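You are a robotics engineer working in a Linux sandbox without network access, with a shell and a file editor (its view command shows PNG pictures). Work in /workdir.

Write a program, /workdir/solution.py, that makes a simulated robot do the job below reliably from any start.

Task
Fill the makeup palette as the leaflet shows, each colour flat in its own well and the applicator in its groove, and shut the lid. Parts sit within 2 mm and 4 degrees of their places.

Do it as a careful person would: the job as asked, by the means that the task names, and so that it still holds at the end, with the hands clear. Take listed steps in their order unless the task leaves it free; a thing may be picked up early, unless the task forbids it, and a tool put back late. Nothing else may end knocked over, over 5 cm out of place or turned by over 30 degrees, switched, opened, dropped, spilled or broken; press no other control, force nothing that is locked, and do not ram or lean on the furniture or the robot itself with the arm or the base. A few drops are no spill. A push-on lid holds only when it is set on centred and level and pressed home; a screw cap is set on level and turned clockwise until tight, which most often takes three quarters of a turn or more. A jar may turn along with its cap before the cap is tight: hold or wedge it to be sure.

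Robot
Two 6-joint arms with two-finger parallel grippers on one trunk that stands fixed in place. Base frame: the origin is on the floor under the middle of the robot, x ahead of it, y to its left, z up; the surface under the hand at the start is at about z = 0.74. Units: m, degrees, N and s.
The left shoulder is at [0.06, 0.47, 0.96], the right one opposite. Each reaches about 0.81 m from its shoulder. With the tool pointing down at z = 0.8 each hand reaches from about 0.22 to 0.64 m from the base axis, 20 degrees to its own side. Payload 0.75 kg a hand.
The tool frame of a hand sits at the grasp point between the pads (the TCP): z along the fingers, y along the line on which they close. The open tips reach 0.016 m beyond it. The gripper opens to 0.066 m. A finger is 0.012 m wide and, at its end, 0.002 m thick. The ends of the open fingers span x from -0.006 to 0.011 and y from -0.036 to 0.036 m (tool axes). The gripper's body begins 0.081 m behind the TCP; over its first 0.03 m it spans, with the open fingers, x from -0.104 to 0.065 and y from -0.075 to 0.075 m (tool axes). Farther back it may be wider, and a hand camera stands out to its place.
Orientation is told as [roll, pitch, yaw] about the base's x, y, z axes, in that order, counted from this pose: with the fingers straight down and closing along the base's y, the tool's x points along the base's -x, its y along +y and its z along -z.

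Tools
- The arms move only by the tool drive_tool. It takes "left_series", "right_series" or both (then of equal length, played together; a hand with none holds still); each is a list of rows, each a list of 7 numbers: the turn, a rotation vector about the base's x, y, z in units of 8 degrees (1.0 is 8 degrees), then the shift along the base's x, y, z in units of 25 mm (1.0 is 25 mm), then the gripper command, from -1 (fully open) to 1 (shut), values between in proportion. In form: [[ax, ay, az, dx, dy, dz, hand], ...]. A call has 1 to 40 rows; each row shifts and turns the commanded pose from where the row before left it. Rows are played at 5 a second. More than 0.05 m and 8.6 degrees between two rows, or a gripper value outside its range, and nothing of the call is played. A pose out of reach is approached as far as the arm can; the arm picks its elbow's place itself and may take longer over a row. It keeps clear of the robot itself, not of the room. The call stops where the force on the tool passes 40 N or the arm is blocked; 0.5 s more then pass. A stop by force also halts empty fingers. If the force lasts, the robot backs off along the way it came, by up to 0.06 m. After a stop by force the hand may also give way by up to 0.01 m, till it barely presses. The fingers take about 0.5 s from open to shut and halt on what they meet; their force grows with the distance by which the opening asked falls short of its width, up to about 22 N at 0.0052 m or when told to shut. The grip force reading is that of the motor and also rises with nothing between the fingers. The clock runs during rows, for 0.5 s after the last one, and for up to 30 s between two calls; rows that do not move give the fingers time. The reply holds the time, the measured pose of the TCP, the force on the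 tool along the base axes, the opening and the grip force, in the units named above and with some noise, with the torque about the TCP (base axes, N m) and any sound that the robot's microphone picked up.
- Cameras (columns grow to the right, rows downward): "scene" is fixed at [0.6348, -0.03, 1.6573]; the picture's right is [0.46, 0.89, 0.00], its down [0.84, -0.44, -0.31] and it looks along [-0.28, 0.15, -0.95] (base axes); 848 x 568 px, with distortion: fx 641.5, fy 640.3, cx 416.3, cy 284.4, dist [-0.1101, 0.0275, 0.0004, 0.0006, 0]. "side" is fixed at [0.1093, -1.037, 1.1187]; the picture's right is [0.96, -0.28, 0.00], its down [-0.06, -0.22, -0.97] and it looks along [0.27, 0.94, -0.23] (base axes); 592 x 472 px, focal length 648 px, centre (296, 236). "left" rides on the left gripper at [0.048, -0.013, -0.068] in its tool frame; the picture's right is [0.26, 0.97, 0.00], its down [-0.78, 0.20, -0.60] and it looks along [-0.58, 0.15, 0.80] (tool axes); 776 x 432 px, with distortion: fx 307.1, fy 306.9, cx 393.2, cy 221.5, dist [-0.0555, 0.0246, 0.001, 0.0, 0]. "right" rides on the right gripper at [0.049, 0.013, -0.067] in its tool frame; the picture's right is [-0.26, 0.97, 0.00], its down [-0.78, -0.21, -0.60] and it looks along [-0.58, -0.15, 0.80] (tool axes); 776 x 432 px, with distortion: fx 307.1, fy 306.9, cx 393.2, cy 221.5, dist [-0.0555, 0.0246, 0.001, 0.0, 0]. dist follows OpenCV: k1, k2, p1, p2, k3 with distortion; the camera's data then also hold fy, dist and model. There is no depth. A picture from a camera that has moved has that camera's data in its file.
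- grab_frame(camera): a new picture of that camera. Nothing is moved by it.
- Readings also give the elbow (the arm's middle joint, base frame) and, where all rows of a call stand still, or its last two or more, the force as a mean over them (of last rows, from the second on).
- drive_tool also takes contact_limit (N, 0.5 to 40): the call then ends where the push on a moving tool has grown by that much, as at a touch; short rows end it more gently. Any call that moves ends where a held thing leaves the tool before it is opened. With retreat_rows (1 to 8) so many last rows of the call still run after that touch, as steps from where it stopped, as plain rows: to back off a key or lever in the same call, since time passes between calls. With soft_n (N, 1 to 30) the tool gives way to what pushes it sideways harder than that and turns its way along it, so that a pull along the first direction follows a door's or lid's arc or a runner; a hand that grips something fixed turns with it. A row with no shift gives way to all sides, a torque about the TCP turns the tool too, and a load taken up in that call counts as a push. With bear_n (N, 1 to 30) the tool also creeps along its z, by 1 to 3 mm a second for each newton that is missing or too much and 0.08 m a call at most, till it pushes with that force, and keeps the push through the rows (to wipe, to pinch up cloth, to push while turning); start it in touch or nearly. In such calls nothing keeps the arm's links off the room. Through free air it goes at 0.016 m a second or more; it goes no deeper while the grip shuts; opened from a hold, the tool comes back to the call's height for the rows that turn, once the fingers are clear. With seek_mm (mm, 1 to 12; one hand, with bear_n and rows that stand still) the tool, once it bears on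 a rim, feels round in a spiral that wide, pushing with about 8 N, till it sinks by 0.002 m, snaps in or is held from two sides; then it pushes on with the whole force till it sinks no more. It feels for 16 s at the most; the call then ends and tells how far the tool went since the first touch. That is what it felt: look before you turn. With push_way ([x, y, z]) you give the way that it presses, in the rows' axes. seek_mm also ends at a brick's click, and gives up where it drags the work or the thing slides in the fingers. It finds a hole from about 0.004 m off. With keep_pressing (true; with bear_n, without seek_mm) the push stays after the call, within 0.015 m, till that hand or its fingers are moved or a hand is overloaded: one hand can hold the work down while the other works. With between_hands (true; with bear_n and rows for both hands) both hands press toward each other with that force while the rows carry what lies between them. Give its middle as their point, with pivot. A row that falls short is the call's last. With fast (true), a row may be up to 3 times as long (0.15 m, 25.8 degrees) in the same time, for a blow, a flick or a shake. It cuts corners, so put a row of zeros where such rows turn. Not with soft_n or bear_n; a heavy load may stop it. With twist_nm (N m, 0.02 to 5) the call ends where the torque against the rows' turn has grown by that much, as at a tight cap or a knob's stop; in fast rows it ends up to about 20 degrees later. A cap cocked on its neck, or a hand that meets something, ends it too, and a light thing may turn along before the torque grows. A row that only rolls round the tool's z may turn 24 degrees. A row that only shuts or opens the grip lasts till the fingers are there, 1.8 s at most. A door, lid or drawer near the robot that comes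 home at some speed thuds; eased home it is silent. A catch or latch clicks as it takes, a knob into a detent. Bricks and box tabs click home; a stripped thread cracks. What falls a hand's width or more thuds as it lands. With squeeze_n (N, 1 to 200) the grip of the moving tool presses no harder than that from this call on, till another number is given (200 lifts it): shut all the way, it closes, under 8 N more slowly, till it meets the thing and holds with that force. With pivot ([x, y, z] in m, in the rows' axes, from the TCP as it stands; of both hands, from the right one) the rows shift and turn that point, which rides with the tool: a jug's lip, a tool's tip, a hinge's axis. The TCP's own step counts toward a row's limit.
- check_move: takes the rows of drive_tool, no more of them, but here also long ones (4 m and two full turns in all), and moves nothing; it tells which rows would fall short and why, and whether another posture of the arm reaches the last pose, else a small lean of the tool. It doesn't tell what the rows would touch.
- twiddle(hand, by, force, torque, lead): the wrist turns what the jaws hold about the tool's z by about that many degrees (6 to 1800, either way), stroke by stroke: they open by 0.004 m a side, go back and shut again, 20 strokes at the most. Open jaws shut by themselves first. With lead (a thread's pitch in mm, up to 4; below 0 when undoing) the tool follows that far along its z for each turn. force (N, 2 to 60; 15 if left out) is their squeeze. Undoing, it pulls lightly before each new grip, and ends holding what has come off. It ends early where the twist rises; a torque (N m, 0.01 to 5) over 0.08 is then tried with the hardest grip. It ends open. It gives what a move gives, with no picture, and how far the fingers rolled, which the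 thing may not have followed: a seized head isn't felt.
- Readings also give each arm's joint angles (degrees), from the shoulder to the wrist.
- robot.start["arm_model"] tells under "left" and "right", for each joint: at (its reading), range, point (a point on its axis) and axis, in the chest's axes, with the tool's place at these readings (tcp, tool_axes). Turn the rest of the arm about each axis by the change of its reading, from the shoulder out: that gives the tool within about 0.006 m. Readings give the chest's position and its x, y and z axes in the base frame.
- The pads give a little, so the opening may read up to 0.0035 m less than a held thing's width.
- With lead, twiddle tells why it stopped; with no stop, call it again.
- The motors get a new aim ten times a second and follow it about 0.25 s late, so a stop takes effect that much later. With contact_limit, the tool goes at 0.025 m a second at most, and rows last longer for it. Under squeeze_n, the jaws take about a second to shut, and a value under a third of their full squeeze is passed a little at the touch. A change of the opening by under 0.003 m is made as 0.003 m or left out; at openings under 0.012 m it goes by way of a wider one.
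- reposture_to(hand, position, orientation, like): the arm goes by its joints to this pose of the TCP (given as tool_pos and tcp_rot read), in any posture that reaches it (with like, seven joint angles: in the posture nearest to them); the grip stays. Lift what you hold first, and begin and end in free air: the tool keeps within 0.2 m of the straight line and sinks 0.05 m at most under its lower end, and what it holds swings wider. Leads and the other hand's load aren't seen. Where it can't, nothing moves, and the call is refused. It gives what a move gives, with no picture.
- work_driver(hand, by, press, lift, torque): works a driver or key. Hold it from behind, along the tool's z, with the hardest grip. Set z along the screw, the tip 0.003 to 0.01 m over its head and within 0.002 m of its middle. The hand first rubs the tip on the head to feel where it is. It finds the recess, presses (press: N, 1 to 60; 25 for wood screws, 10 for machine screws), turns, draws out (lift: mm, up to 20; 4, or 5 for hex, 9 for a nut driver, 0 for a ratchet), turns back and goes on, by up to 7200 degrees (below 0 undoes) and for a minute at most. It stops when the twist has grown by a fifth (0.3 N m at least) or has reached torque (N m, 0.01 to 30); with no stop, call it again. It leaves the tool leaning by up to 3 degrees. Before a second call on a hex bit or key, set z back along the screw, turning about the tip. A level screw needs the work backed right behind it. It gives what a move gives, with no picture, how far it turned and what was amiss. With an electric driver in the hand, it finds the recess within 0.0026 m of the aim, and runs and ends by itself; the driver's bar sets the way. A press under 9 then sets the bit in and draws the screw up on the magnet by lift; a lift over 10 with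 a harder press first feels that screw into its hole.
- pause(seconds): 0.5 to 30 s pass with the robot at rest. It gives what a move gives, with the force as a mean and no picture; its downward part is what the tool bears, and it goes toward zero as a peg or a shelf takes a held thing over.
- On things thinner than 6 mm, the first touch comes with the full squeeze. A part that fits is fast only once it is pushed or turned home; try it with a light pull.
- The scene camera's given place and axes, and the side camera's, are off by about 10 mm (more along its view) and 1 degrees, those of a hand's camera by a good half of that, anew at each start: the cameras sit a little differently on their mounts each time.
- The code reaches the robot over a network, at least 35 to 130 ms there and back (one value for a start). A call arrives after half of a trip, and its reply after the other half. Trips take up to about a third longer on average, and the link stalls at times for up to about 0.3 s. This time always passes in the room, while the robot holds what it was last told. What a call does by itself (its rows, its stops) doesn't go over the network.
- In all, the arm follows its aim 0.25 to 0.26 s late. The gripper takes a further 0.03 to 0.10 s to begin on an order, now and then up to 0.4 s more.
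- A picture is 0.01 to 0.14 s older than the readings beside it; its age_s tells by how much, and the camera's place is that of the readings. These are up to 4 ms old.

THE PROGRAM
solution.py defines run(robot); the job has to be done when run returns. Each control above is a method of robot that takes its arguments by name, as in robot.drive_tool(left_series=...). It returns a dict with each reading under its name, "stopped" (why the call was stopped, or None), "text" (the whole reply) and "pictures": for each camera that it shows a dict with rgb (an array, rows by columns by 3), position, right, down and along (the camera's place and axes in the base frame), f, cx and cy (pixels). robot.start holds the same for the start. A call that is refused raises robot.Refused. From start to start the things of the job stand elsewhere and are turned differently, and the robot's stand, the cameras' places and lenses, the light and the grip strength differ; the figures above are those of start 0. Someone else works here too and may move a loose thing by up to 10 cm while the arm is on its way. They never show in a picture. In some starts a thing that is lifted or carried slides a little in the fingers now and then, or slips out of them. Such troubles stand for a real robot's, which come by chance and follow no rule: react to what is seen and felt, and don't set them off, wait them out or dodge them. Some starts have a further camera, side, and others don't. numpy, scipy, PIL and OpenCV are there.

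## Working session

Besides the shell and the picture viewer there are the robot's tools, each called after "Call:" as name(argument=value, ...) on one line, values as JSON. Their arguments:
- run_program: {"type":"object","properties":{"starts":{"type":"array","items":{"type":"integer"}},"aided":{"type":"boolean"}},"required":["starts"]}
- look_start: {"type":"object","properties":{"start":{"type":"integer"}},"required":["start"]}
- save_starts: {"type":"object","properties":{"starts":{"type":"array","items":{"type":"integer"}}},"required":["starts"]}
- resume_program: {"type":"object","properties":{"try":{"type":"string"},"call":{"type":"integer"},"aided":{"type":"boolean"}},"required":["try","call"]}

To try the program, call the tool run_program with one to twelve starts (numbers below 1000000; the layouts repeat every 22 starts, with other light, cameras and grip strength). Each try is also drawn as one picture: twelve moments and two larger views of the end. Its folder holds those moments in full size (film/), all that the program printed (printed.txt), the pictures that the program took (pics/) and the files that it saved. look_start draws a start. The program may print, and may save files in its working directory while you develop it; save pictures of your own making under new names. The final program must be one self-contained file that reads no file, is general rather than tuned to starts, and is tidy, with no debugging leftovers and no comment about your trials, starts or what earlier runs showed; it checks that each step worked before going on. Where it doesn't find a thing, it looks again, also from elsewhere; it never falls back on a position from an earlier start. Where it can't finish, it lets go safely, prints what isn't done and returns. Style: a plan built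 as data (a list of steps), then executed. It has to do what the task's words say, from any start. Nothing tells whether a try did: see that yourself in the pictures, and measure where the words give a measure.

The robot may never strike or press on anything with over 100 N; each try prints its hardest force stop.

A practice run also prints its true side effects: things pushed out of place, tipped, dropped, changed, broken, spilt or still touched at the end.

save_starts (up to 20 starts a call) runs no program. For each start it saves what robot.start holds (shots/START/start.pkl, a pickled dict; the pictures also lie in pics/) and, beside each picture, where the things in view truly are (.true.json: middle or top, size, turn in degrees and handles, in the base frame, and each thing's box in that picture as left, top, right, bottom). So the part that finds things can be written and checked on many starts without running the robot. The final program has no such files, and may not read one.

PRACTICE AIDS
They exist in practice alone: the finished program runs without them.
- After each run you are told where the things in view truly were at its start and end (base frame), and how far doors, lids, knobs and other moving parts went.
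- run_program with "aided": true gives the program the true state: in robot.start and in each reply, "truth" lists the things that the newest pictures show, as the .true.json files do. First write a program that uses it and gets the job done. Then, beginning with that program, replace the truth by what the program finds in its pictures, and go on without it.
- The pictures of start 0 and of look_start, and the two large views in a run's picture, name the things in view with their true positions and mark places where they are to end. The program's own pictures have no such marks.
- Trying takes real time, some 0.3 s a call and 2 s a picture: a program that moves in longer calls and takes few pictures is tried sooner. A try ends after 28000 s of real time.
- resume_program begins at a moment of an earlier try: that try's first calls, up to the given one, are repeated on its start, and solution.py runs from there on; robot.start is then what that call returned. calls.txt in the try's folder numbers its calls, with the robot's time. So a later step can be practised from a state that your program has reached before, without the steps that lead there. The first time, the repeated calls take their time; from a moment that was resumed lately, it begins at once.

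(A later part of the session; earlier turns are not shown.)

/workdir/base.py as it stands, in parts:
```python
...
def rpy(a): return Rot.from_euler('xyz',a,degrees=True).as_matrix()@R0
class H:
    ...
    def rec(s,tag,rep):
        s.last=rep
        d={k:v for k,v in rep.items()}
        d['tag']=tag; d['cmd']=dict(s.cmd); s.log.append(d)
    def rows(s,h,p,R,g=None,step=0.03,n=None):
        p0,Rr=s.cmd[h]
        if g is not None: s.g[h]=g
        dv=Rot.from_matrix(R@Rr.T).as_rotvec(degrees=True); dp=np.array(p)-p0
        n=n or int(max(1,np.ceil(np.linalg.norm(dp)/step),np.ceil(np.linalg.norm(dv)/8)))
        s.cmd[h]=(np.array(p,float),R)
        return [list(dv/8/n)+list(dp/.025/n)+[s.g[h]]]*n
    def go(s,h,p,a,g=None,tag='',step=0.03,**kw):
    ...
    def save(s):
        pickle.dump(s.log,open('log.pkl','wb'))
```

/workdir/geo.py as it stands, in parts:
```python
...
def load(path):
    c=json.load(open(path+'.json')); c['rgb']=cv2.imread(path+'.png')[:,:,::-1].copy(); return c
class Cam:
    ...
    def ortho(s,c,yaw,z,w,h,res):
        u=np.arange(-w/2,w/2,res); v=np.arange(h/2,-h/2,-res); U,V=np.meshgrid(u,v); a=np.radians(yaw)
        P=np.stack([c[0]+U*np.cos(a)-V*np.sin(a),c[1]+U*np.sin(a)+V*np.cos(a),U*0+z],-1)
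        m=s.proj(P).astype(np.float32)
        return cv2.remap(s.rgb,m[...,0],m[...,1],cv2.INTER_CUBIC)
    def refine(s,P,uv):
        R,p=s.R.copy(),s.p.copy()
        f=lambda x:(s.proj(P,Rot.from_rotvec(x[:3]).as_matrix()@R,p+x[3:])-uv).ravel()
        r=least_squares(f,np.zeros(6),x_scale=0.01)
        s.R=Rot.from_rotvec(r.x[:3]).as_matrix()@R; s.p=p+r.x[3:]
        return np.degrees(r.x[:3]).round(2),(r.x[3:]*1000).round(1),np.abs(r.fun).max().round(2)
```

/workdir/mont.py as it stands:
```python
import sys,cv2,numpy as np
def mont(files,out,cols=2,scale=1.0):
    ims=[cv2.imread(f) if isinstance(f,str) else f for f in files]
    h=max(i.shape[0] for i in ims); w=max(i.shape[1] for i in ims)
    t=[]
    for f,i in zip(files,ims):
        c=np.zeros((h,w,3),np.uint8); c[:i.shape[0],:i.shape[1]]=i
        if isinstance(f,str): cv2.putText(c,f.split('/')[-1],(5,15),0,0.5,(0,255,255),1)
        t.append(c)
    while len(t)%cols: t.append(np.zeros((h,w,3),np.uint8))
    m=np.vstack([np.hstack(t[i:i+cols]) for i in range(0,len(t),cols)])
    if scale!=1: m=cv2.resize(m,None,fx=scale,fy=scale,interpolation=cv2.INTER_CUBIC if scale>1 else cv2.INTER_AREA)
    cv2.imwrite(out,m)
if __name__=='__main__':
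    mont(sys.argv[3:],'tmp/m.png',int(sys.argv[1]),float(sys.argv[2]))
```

View /workdir/tmp/m.png

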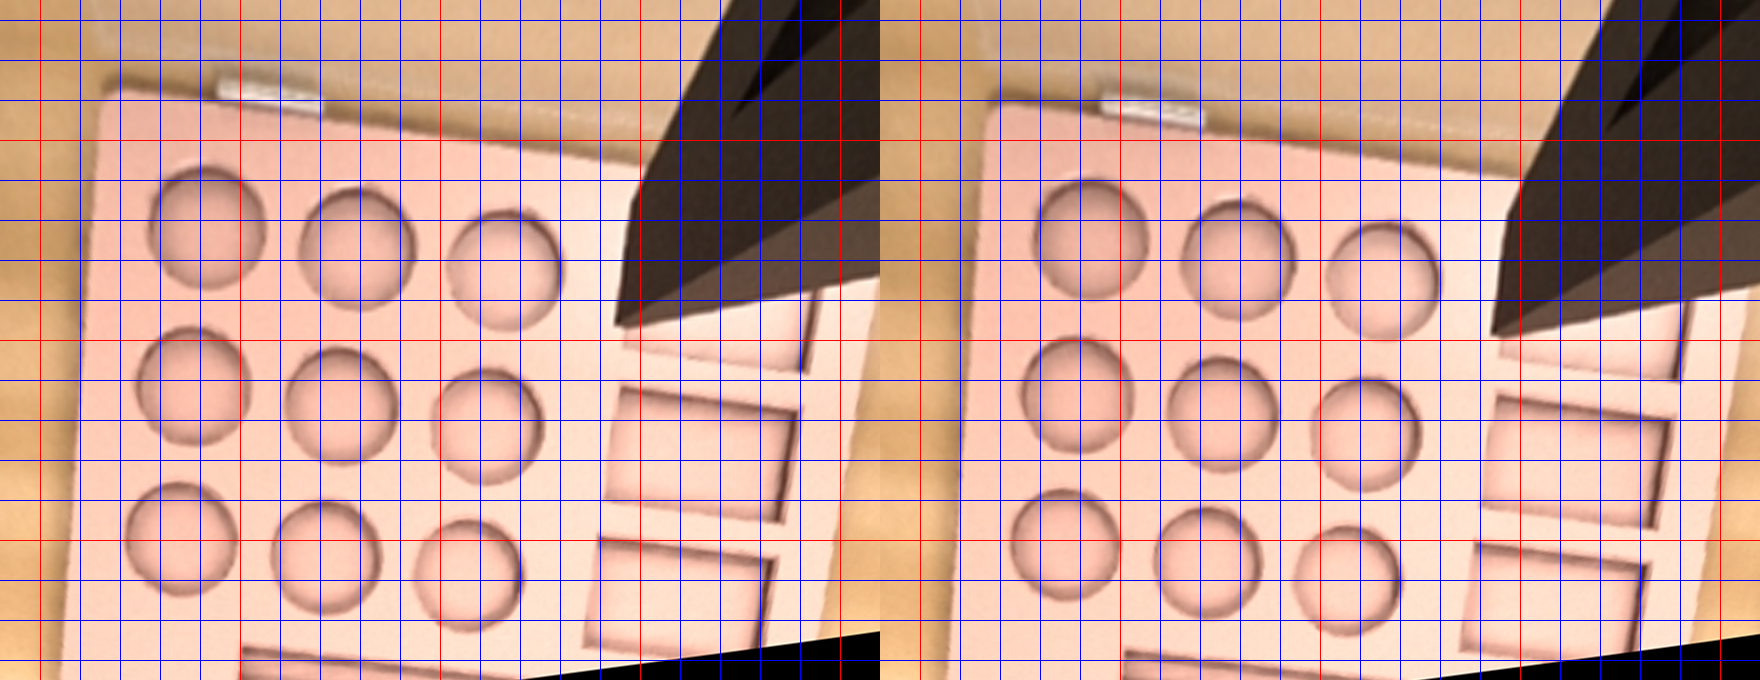

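```bash
cd /workdir; python3 -c "
from geo import *
from mont import mont
c=Cam(load('runs/004_start0/pics/016_left'))
P=np.array([[.41,.16,.764],[.41,.215,.764],[.41,.27,.764],[.465,.16,.764],[.465,.215,.764],[.465,.27,.764],[.465,-.17,.764]])
uv=np.array([[583,91.5],[644.5,110],[701.5,126.5],[541,159],[596.5,173],[648.5,185],[64,50]])
print(c.refine(P,uv))
o=[]
def grid(im):
    im=im[:,:,::-1].copy(); g=im.copy()
    for x in range(-100,101,10): cv2.line(g,(int(440+x*4),0),(int(440+x*4),680),(255,0,0) if x%50 else (0,0,255),1)
    for x in range(-80,81,10): cv2.line(g,(0,int(340+x*4)),(880,int(340+x*4)),(255,0,0) if x%50 else (0,0,255),1)
    return cv2.addWeighted(im,.7,g,.3,0)
for z in (.750,.754):
    o.append(grid(c.ortho([.458,-.007],-91,z,.22,.17,.00025)))
for st in (0,10):
    c=Cam(load(f'shots/{st}/pics/000_scene'))
    T=json.load(open(f'shots/{st}/pics/000_scene.true.json'))['things']
    P=[];uv=[]
    for t in T:
        if 'pan' in t['name']:
            P.append(t['centre']); b=t['box']; uv.append([(b[0]+b[2])/2-.5,(b[1]+b[3])/2-.5])
        if t['name']=='makeup palette': pal=t
    print(c.refine(np.array(P),np.array(uv)))
    o.append(grid(c.ortho(pal['centre'],pal['yaw'],.752,.22,.17,.00025)))
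mont(o,'tmp/m.png',2)
"
```

```text
(array([ 1.59,  0.48, -0.17]), array([ 3.4,  8.1, -1.1]), np.float64(0.61))
(array([ 0.73, -0.73, -0.04]), array([-1. , -0.6, -5.3]), np.float64(0.7))
(array([-0.02,  0.18,  0.2 ]), array([-0.7, -8.1, 26.4]), np.float64(0.65))
```

View /workdir/tmp/m.png

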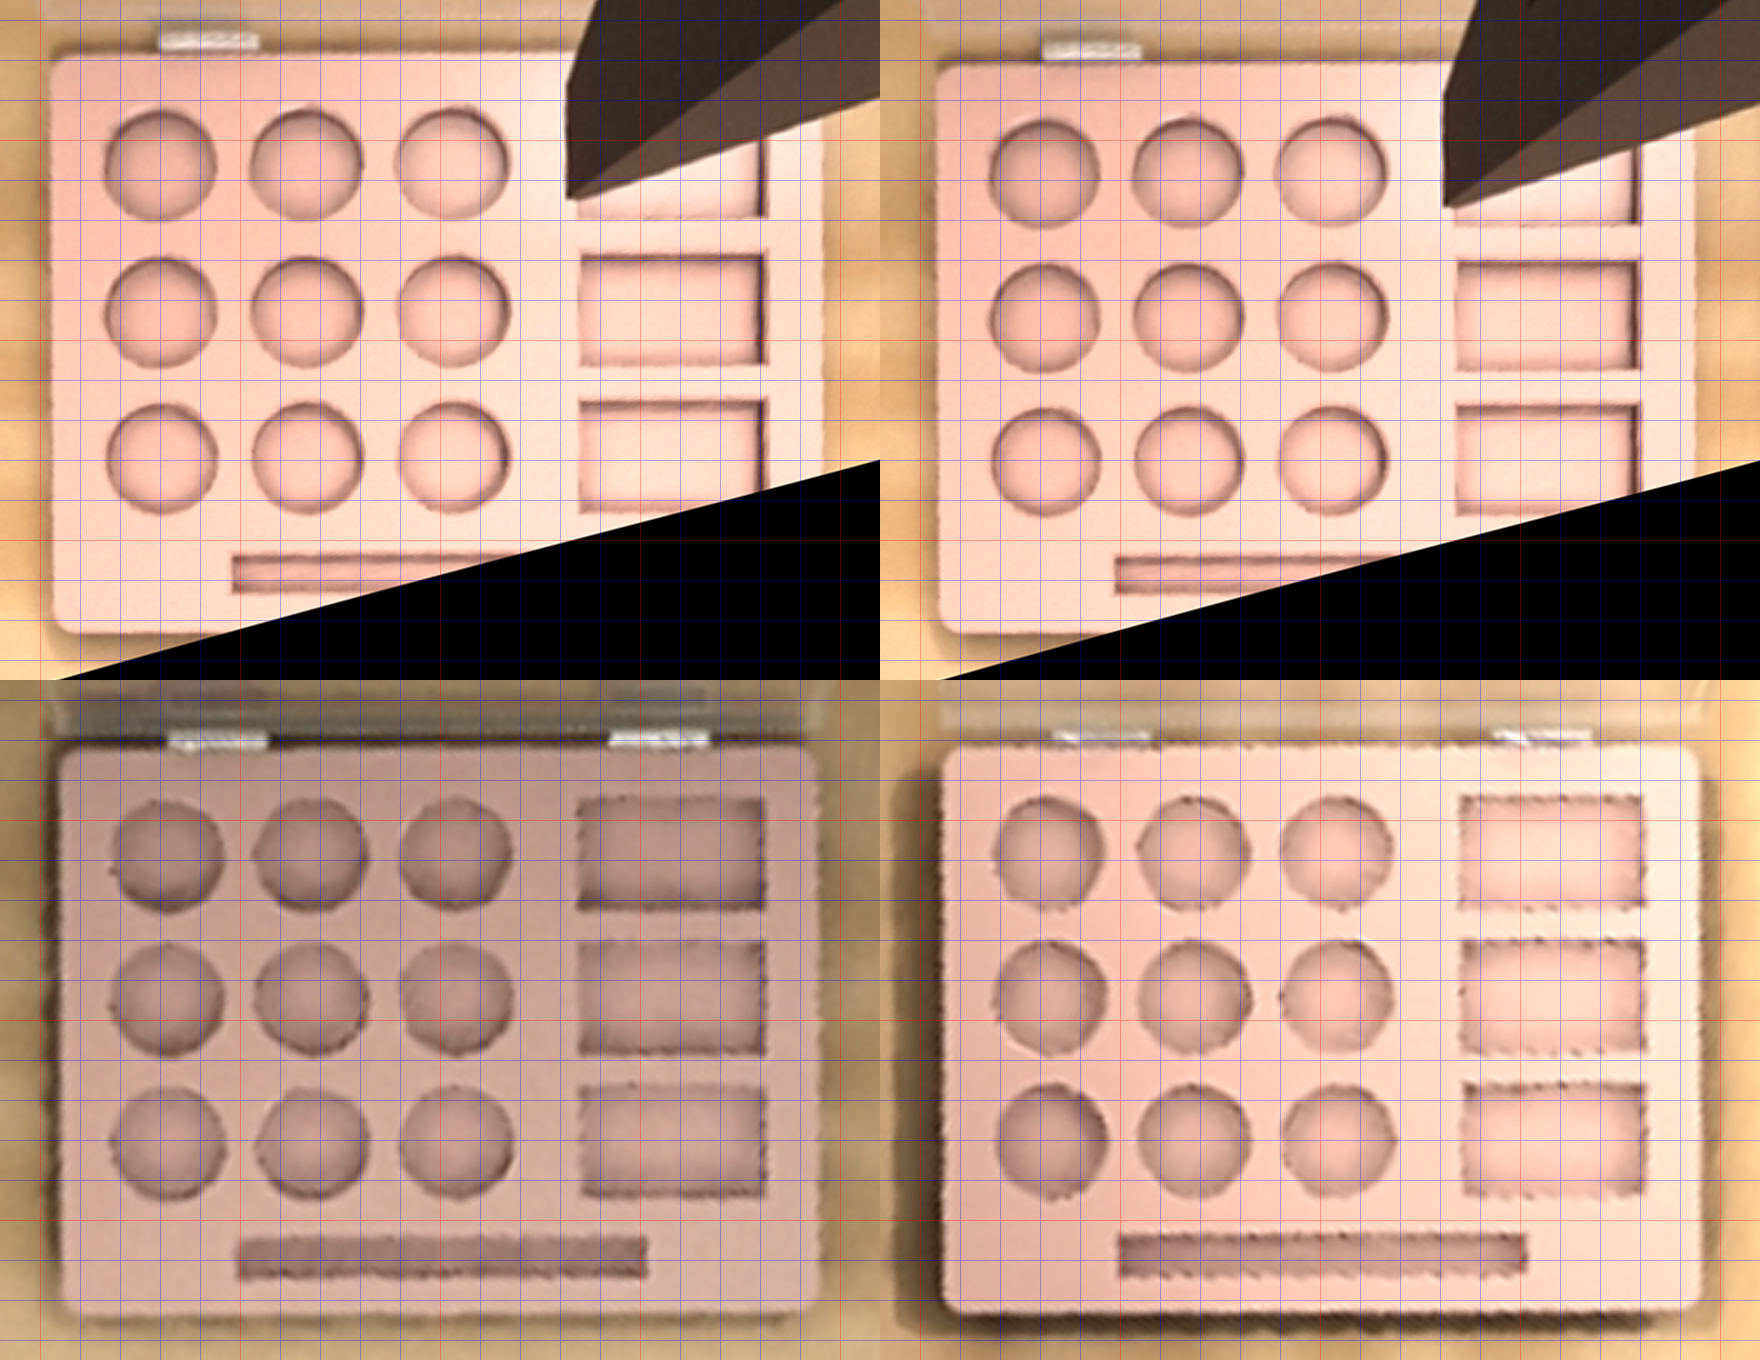

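```bash
cd /workdir; cat > kin.py <<'EOF'
import numpy as np
from scipy.spatial.transform import Rotation as Rot
SIDE={'left':-1.,'right':1.}
UP,FORE,HAND,BEND=np.hypot(.3,.06),.3,.1997,np.degrees(np.arctan2(.06,.3))
def Rz(a):
    c,s=np.cos(np.radians(a)),np.sin(np.radians(a)); return np.array([[c,-s,0],[s,c,0],[0,0,1]])
def Ry(a):
    c,s=np.cos(np.radians(a)),np.sin(np.radians(a)); return np.array([[c,0,s],[0,1,0],[-s,0,c]])
def shoulder(h): return np.array([.06,-.47*SIDE[h],.96])
def fk(h,q):
    s=SIDE[h]; A=Rz(s*q[0]); e=shoulder(h)+A@Ry(q[1]+BEND)[:,2]*UP
    B=A@Ry(q[1]+q[2]); R=B@Rz(s*q[3])@Ry(q[4])@Rz(s*q[5])
    return e+B[:,2]*FORE+R[:,2]*HAND,R,e
def ik(h,p,R):
    s=SIDE[h]; w=p-R[:,2]*HAND-shoulder(h); d=np.linalg.norm(w)
    if d>UP+FORE: return None
    a=np.degrees(np.arctan2(w[1],w[0])); lean=np.degrees(np.arctan2(np.hypot(w[0],w[1]),w[2]))
    q2=lean-np.degrees(np.arccos((UP**2+d*d-FORE**2)/(2*UP*d)))-BEND
    q3=np.degrees(np.arccos((d*d-UP**2-FORE**2)/(2*UP*FORE)))+BEND
    W=(Rz(a)@Ry(q2+q3)).T@R
    return np.array([s*a,q2,q3,s*np.degrees(np.arctan2(W[1,2],W[0,2])),np.degrees(np.arccos(W[2,2])),s*np.degrees(np.arctan2(W[2,1],-W[2,0]))])
def six(q): return np.array(q)[[0,1,3,4,5,6]]
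EOF
python3 -c "
from kin import *
from base import rpy
import pickle
L=pickle.load(open('runs/004_start0/log.pkl','rb'))
for d in L[:16]+L[-9:]:
    if 'left_tool_pos' not in d: continue
    for h in ('left','right'):
        q=six(d[h+'_joint angles']); p,R,e=fk(h,q)
        qi=ik(h,np.array(d[h+'_tool_pos']),rpy(d[h+'_tcp_rot'])); qc=ik(h,*d['cmd'][h])
        print(h,((p-d[h+'_tool_pos'])*1e3).round(1),((e-d[h+'_elbow'])*1e3).round(1),(qi-q).round(2),None if qc is None else (qc-q).round(2))
for i in range(0,24,3):
    s=pickle.load(open(f'shots/{i}/start.pkl','rb'))
    for h in ('left','right'):
        m=s['arm_model'][h]; p,R,e=fk(h,six(m['at'])); print(i,m['point'][1],s['chest position'],((p-m['tcp']-[0,0,.96])*1e3).round(2), np.linalg.norm(np.array(m['tcp'])-m['point'][5]).round(4))
"
cat > e2.py <<'EOF'
def run(robot):
    h=H(robot)
    try:
        h.go('right',[0.3,-0.3,1.0],[0,0,0],tag='park')
        a='left'
        h.go(a,[0.43,0.2,0.85],[0,-20,-20],tag='start')
        q0=ik(a,*h.cmd[a]); q=q0.copy()
        def jgo(q,tag,hold=0):
            p,R,_=fk(a,q); rows=h.rows(a,p,R,step=0.01)+[[0]*6+[-1]]*hold
            rep=robot.drive_tool(left_series=rows); h.rec(tag,rep)
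            qm=ik(a,np.array(rep[a+'_tool_pos']),rpy(rep[a+'_tcp_rot']))
            print(tag,rep['time_s'],'cmd',(q-q0).round(2),'got',(qm-q0).round(2),(six(rep[a+'_joint angles'])-q0).round(2),rep[a+'_ft_force'],rep[a+'_moment'],rep['stopped'])
            return rep
        for j in range(6):
            for d in [2,0,0.1,0.1,0.1,0.1,-0.3,-0.3,-0.3,-0.3,-0.3,-0.3,-0.1,-0.1,-0.1,-0.1,-2,0,2]:
                q[j]+=d; jgo(q,f'j{j}',hold=5 if d==0 else 0)
    finally:
        h.save()
EOF
cat base.py kin.py e2.py > solution.py
```

```text
left [0.3 0.1 0.5] [-0.2  0.3 -0. ] [ 0.04 -0.07  0.18 -0.   -0.13  0.13] [ 0.   -0.05  0.17  0.08 -0.2   0.09]
right [0.2 0.1 0.1] [ 0.1  0.  -0.1] [ 0.06 -0.06  0.08 -0.08 -0.06  0.15] [-0.39  0.27  1.38 -0.1  -1.56 -0.39]
left [0.5 0.1 0.2] [ 0.8 -0.   0.2] [ 0.05 -0.08  0.17 -0.02 -0.13  0.12] [-0.08  0.77 -1.54 -0.1   0.07  0.12]
right [0.1 0.4 0.4] [ 0.1  0.3 -0.2] [-0.03 -0.02  0.09 -0.02 -0.03  0.05] [-0.39  0.47  1.18 -0.1  -1.56 -0.29]
left [-0.4  0.  -0.6] [ 1.   0.2 -0.5] [ 0.01 -0.08  0.01 -0.1  -0.05  0.11] [ 0.26  1.21 -1.27 -0.1   0.67  0.46]
right [-0.1  0.2 -0. ] [ 0.1  0.3 -0.2] [-0.04 -0.04  0.04 -0.02 -0.05  0.05] [-0.39  0.47  1.08 -0.1  -1.56 -0.29]
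left [ 0.3  0.  -0.5] [ 0.3 -0.4 -0.2] [ 0.05 -0.15  0.13 -0.07 -0.08  0.04] [ 0.26 -0.3  -2.09 -0.1   0.99  0.36]
right [ 0.3 -0.  -0. ] [ 0.1  0.3 -0.2] [ 0.04 -0.08  0.07 -0.02 -0.05  0.03] [-0.29  0.47  1.08 -0.1  -1.56 -0.29]
left [-0.1 -0.7  0.3] [ 0.2  0.2 -0.2] [-0.02 -0.02  0.11 -0.13 -0.01  0.12] [ 0.08  0.82 -2.25 -0.29  0.81  0.41]
right [0.3 0.  0.6] [-0.4 -0.  -0.2] [ 0.04 -0.    0.11 -0.02 -0.07  0.02] [-0.29  0.57  1.08 -0.1  -1.56 -0.29]
left [ 0.5 -0.1 -0.2] [ 0.6 -0.7 -0.6] [ 0.07 -0.12  0.18 -0.16 -0.08  0.2 ] [-0.09 -0.52 -1.47 -0.01  0.95 -0.16]
right [0.3 0.1 0.6] [ 0.5  0.1 -0.2] [ 0.02 -0.01  0.13 -0.02 -0.07  0.  ] [-0.29  0.57  1.08 -0.1  -1.56 -0.29]
left [ 0.3 -0.3 -0. ] [ 0.4 -0.5 -0.2] [ 0.03 -0.16  0.3  -0.11 -0.14  0.19] [-0.2   0.67 -2.09  0.05  0.88  0.36]
right [ 0.1  0.1 -0. ] [ 0.5  0.1 -0.2] [ 0.01 -0.07  0.06 -0.02 -0.05 -0.  ] [-0.29  0.57  0.98 -0.1  -1.56 -0.29]
left [ 0.4  0.  -0. ] [0.6 0.2 0.4] [ 0.02 -0.6   1.2   0.04 -0.59  0.05] None
right [ 0.1  0.2 -0. ] [ 0.5  0.1 -0.2] [-0.   -0.08  0.07 -0.02 -0.05 -0.02] [-0.29  0.57  0.98 -0.1  -1.56 -0.29]
left [ 0.3  0.1 -0.4] [-0.1 -0.4 -0.4] [ 0.03 -0.17  0.26 -0.02 -0.13  0.11] None
right [ 0.2  0.3 -0. ] [ 0.5  0.1 -0.2] [-0.01 -0.11  0.1  -0.02 -0.05  0.08] [-0.29  0.57  0.98 -0.1  -1.56 -0.29]
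left [ 0.3 -0.1  0.1] [0.3 0.  0.1] [ 0.05 -0.03  0.06 -0.08 -0.    0.03] [ 1.18  1.1  -1.01  2.    2.3   0.58]
right [0.2 0.6 0.1] [-0.4  0.4  0.3] [-0.01 -0.06  0.15 -0.1  -0.07  0.14] [-0.03  1.53 -1.33 -0.4   0.7   0.37]
left [ 0.4 -0.2  0.2] [0.3 0.  0.1] [ 0.05 -0.05  0.1  -0.08 -0.02  0.03] [ 1.18  1.1  -1.01  2.    2.3   0.58]
right [ 0.3  0.4 -0. ] [ 0.5  0.2 -0.7] [-0.   -0.08  0.14 -0.05 -0.03  0.05] [-0.03 -0.35 -1.51 -0.4   0.66  0.37]
left [ 0.2 -0.2 -0.4] [0.3 0.  0.1] [ 0.03 -0.12  0.08 -0.08 -0.04  0.01] [ 1.18  1.1  -1.11  2.    2.3   0.58]
right [0.6 0.2 0.2] [ 0.2 -0.2  0.3] [ 0.   -0.03  0.11  0.05 -0.    0.  ] [ 0.36 -0.96  1.16 -1.5  -2.59  0.86]
0 [0.06, 0.47, 0.0] [-0.0001, -0.0001, 0.96] [ 0.3  -0.26  0.08] 0.1997
0 [0.06, -0.47, 0.0] [-0.0001, -0.0001, 0.96] [ 0.2   0.3  -0.19] 0.1997
3 [0.06, 0.47, 0.0] [-0.0001, -0.0, 0.9599] [ 0.26 -0.39  0.03] 0.1998
3 [0.06, -0.47, 0.0] [-0.0001, -0.0, 0.9599] [ 0.19  0.38 -0.11] 0.1998
6 [0.06, 0.47, 0.0] [-0.0002, 0.0002, 0.9599] [ 0.2  -0.33 -0.11] 0.1997
6 [0.06, -0.47, 0.0] [-0.0002, 0.0002, 0.9599] [ 0.17  0.32 -0.09] 0.1997
9 [0.06, 0.47, 0.0] [-0.0002, 0.0001, 0.96] [ 0.28 -0.33  0.03] 0.1997
9 [0.06, -0.47, 0.0] [-0.0002, 0.0001, 0.96] [ 0.17  0.32 -0.04] 0.1997
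12 [0.06, 0.47, 0.0] [0.0, 0.0001, 0.9599] [ 0.31 -0.14  0.  ] 0.1997
12 [0.06, -0.47, 0.0] [0.0, 0.0001, 0.9599] [ 0.07  0.37 -0.18] 0.1997
15 [0.06, 0.47, 0.0] [0.0, 0.0002, 0.9601] [ 0.15 -0.39 -0.03] 0.1997
15 [0.06, -0.47, 0.0] [0.0, 0.0002, 0.9601] [ 0.12  0.35 -0.08] 0.1997
18 [0.06, 0.47, 0.0] [0.0, 0.0, 0.96] [ 0.15 -0.36 -0.09] 0.1998
18 [0.06, -0.47, 0.0] [0.0, 0.0, 0.96] [0.29 0.22 0.07] 0.1997
21 [0.06, 0.47, 0.0] [-0.0001, -0.0002, 0.9601] [ 0.28 -0.32 -0.04] 0.1997
21 [0.06, -0.47, 0.0] [-0.0001, -0.0002, 0.9601] [ 0.2   0.39 -0.12] 0.1997
```

Call:
run_program(starts=[0])

```text
start 0: the program ran to its end; ended at 105 s after 116 calls; force stops 0; side effects: none; picture: runs/005_start0/film.png
truly, at the start (base frame, m): makeup palette middle [0.458, -0.007, 0.748], turned -91.0 degrees; white eyeshadow pan middle [0.465, 0.16, 0.76], turned -90.0 degrees; yellow eyeshadow pan middle [0.41, 0.16, 0.76], turned -90.0 degrees; orange eyeshadow pan middle [0.52, 0.215, 0.76], turned -90.0 degrees; red eyeshadow pan middle [0.41, 0.27, 0.76], turned -90.0 degrees; purple eyeshadow pan middle [0.52, 0.16, 0.76], turned -90.0 degrees; blue eyeshadow pan middle [0.465, 0.27, 0.76], turned -90.0 degrees; green eyeshadow pan middle [0.41, 0.215, 0.76], turned -90.0 degrees; brown eyeshadow pan middle [0.52, 0.27, 0.76], turned -90.0 degrees; black eyeshadow pan middle [0.465, 0.215, 0.76], turned -90.0 degrees; highlighter pan middle [0.465, -0.17, 0.76], turned -87.0 degrees; blusher pan middle [0.41, -0.17, 0.76], turned -87.0 degrees; bronzer pan middle [0.52, -0.17, 0.76], turned -87.0 degrees; applicator middle [0.465, -0.235, 0.76], turned 0.0 degrees; palette lid middle [0.563, -0.008, 0.82], turned to 112.8 degrees (shut 0.0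, open 115.0); blusher board middle [0.465, -0.195, 0.748], turned -90.0 degrees
truly, at the end (base frame, m): makeup palette middle [0.458, -0.007, 0.748], turned -91.0 degrees; white eyeshadow pan middle [0.465, 0.16, 0.76], turned -90.0 degrees; yellow eyeshadow pan middle [0.41, 0.16, 0.76], turned -90.0 degrees; orange eyeshadow pan middle [0.52, 0.215, 0.76], turned -90.0 degrees; red eyeshadow pan middle [0.41, 0.27, 0.76], turned -90.0 degrees; purple eyeshadow pan middle [0.52, 0.16, 0.76], turned -90.0 degrees; blue eyeshadow pan middle [0.465, 0.27, 0.76], turned -90.0 degrees; green eyeshadow pan middle [0.41, 0.215, 0.76], turned -90.0 degrees; brown eyeshadow pan middle [0.52, 0.27, 0.76], turned -90.0 degrees; black eyeshadow pan middle [0.465, 0.215, 0.76], turned -90.0 degrees; highlighter pan middle [0.465, -0.17, 0.76], turned -87.0 degrees; blusher pan middle [0.41, -0.17, 0.76], turned -87.0 degrees; bronzer pan middle [0.52, -0.17, 0.76], turned -87.0 degrees; applicator middle [0.465, -0.235, 0.76], turned 0.0 degrees; eyeshadow board middle [0.465, 0.215, 0.748], turned -90.0 degrees; palette lid middle [0.563, -0.008, 0.82], turned to 112.8 degrees (shut 0.0, open 115.0)
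truly, parts that move: palette lid turns from 0 (shut) to 115 (open) degrees: 112.8 at the start, 112.8 to 112.8 on the way, 112.8 at the end
2  0.49 -0.25  1.27] [0.0, 0.5, 0.5] [-0.12, -0.08, -0.07] None
j5 93.7 cmd [0.2 0.2 0.2 0.2 0.2 2.3] got [ 0.06 -0.14  0.96  0.61 -0.16  1.52] [ 0.01 -0.11  0.82  0.69 -0.15  1.37] [-0.7, 0.5, -0.3] [-0.01, -0.17, -0.19] None
j5 94.4 cmd [0.2 0.2 0.2 0.2 0.2 2.4] got [ 0.02 -0.17  1.01  0.73 -0.23  1.49] [ 0.01 -0.11  0.82  0.79 -0.15  1.27] [-1.8, 2.7, 1.9] [-0.01, -0.16, -0.08] None
j5 95.2 cmd [0.2 0.2 0.2 0.2 0.2 2.1] got [ 0.01 -0.18  1.03  0.73 -0.23  1.47] [ 0.01 -0.11  0.82  0.79 -0.15  1.37] [-2.6, 2.1, 0.7] [-0.02, -0.12, -0.08] None
j5 95.9 cmd [0.2 0.2 0.2 0.2 0.2 1.8] got [ 0.01 -0.16  0.98  0.75  0.02  1.18] [ 0.01 -0.11  0.82  0.79  0.05  1.07] [-4.6, 2.0, -0.1] [-0.09, -0.06, 0.05] None
j5 96.7 cmd [0.2 0.2 0.2 0.2 0.2 1.5] got [ 0.03 -0.15  0.97  0.75  0.03  1.19] [ 0.01 -0.01  0.82  0.79  0.05  1.07] [-3.7, 3.1, 0.5] [-0.08, -0.09, 0.06] None
j5 97.4 cmd [0.2 0.2 0.2 0.2 0.2 1.2] got [ 0.   -0.13  0.92  0.62 -0.24  1.08] [ 0.01 -0.01  0.82  0.59 -0.25  1.07] [1.0, -1.6, 0.2] [0.07, 0.18, 0.11] None
j5 98.2 cmd [0.2 0.2 0.2 0.2 0.2 0.9] got [ 0.05 -0.14  0.97  0.37 -0.2   1.15] [ 0.01 -0.01  0.82  0.59 -0.15  0.87] [-0.6, 0.9, 0.0] [-0.14, -0.08, 0.05] None
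j5 98.9 cmd [0.2 0.2 0.2 0.2 0.2 0.6] got [ 0.05 -0.12  0.93  0.62 -0.14  0.09] [ 0.01 -0.01  0.82  0.79 -0.15 -0.13] [-1.4, -0.1, -0.4] [-0.07, -0.15, 0.02] None
j5 99.7 cmd [0.2 0.2 0.2 0.2 0.2 0.5] got [ 0.02 -0.1   0.94  0.71 -0.08 -0.02] [ 0.01 -0.01  0.82  0.79 -0.05 -0.13] [-3.5, 2.0, 0.9] [-0.07, -0.12, 0.01] None
j5 100.4 cmd [0.2 0.2 0.2 0.2 0.2 0.4] got [ 0.02 -0.08  0.91  0.71 -0.07 -0.02] [ 0.01 -0.01  0.82  0.79 -0.05 -0.13] [-3.7, 1.5, 0.6] [-0.06, -0.13, 0.0] None
j5 101.2 cmd [0.2 0.2 0.2 0.2 0.2 0.3] got [ 0.02 -0.08  0.91  0.71 -0.07 -0.02] [ 0.01 -0.01  0.82  0.79 -0.05 -0.13] [-3.1, 2.2, 1.5] [-0.09, -0.1, 0.04] None
j5 102.0 cmd [0.2 0.2 0.2 0.2 0.2 0.2] got [ 0.01 -0.09  0.92  0.8   0.01 -0.1 ] [ 0.01 -0.01  0.82  0.79  0.05 -0.13] [-3.0, 1.9, -0.8] [-0.04, -0.13, 0.06] None
j5 102.7 cmd [ 0.2  0.2  0.2  0.2  0.2 -1.8] got [ 0.02 -0.11  0.95  0.96 -0.15 -2.4 ] [ 0.01 -0.01  0.82  0.99 -0.05 -2.53] [0.0, -0.2, 0.1] [-0.08, -0.1, 0.02] None
j5 104.5 cmd [ 0.2  0.2  0.2  0.2  0.2 -1.8] got [-0.03 -0.11  0.92  1.12 -0.06 -2.67] [ 0.01 -0.01  0.82  1.09  0.05 -2.63] [-1.1, 0.6, -1.2] [-0.07, -0.05, 0.07] None
j5 105.2 cmd [0.2 0.2 0.2 0.2 0.2 0.2] got [ 0.03 -0.14  0.91  1.2  -0.14 -1.55] [ 0.01 -0.01  0.82  1.29 -0.15 -1.73] [1.4, -1.9, 0.4] [0.22, 0.06, -0.12] None
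```

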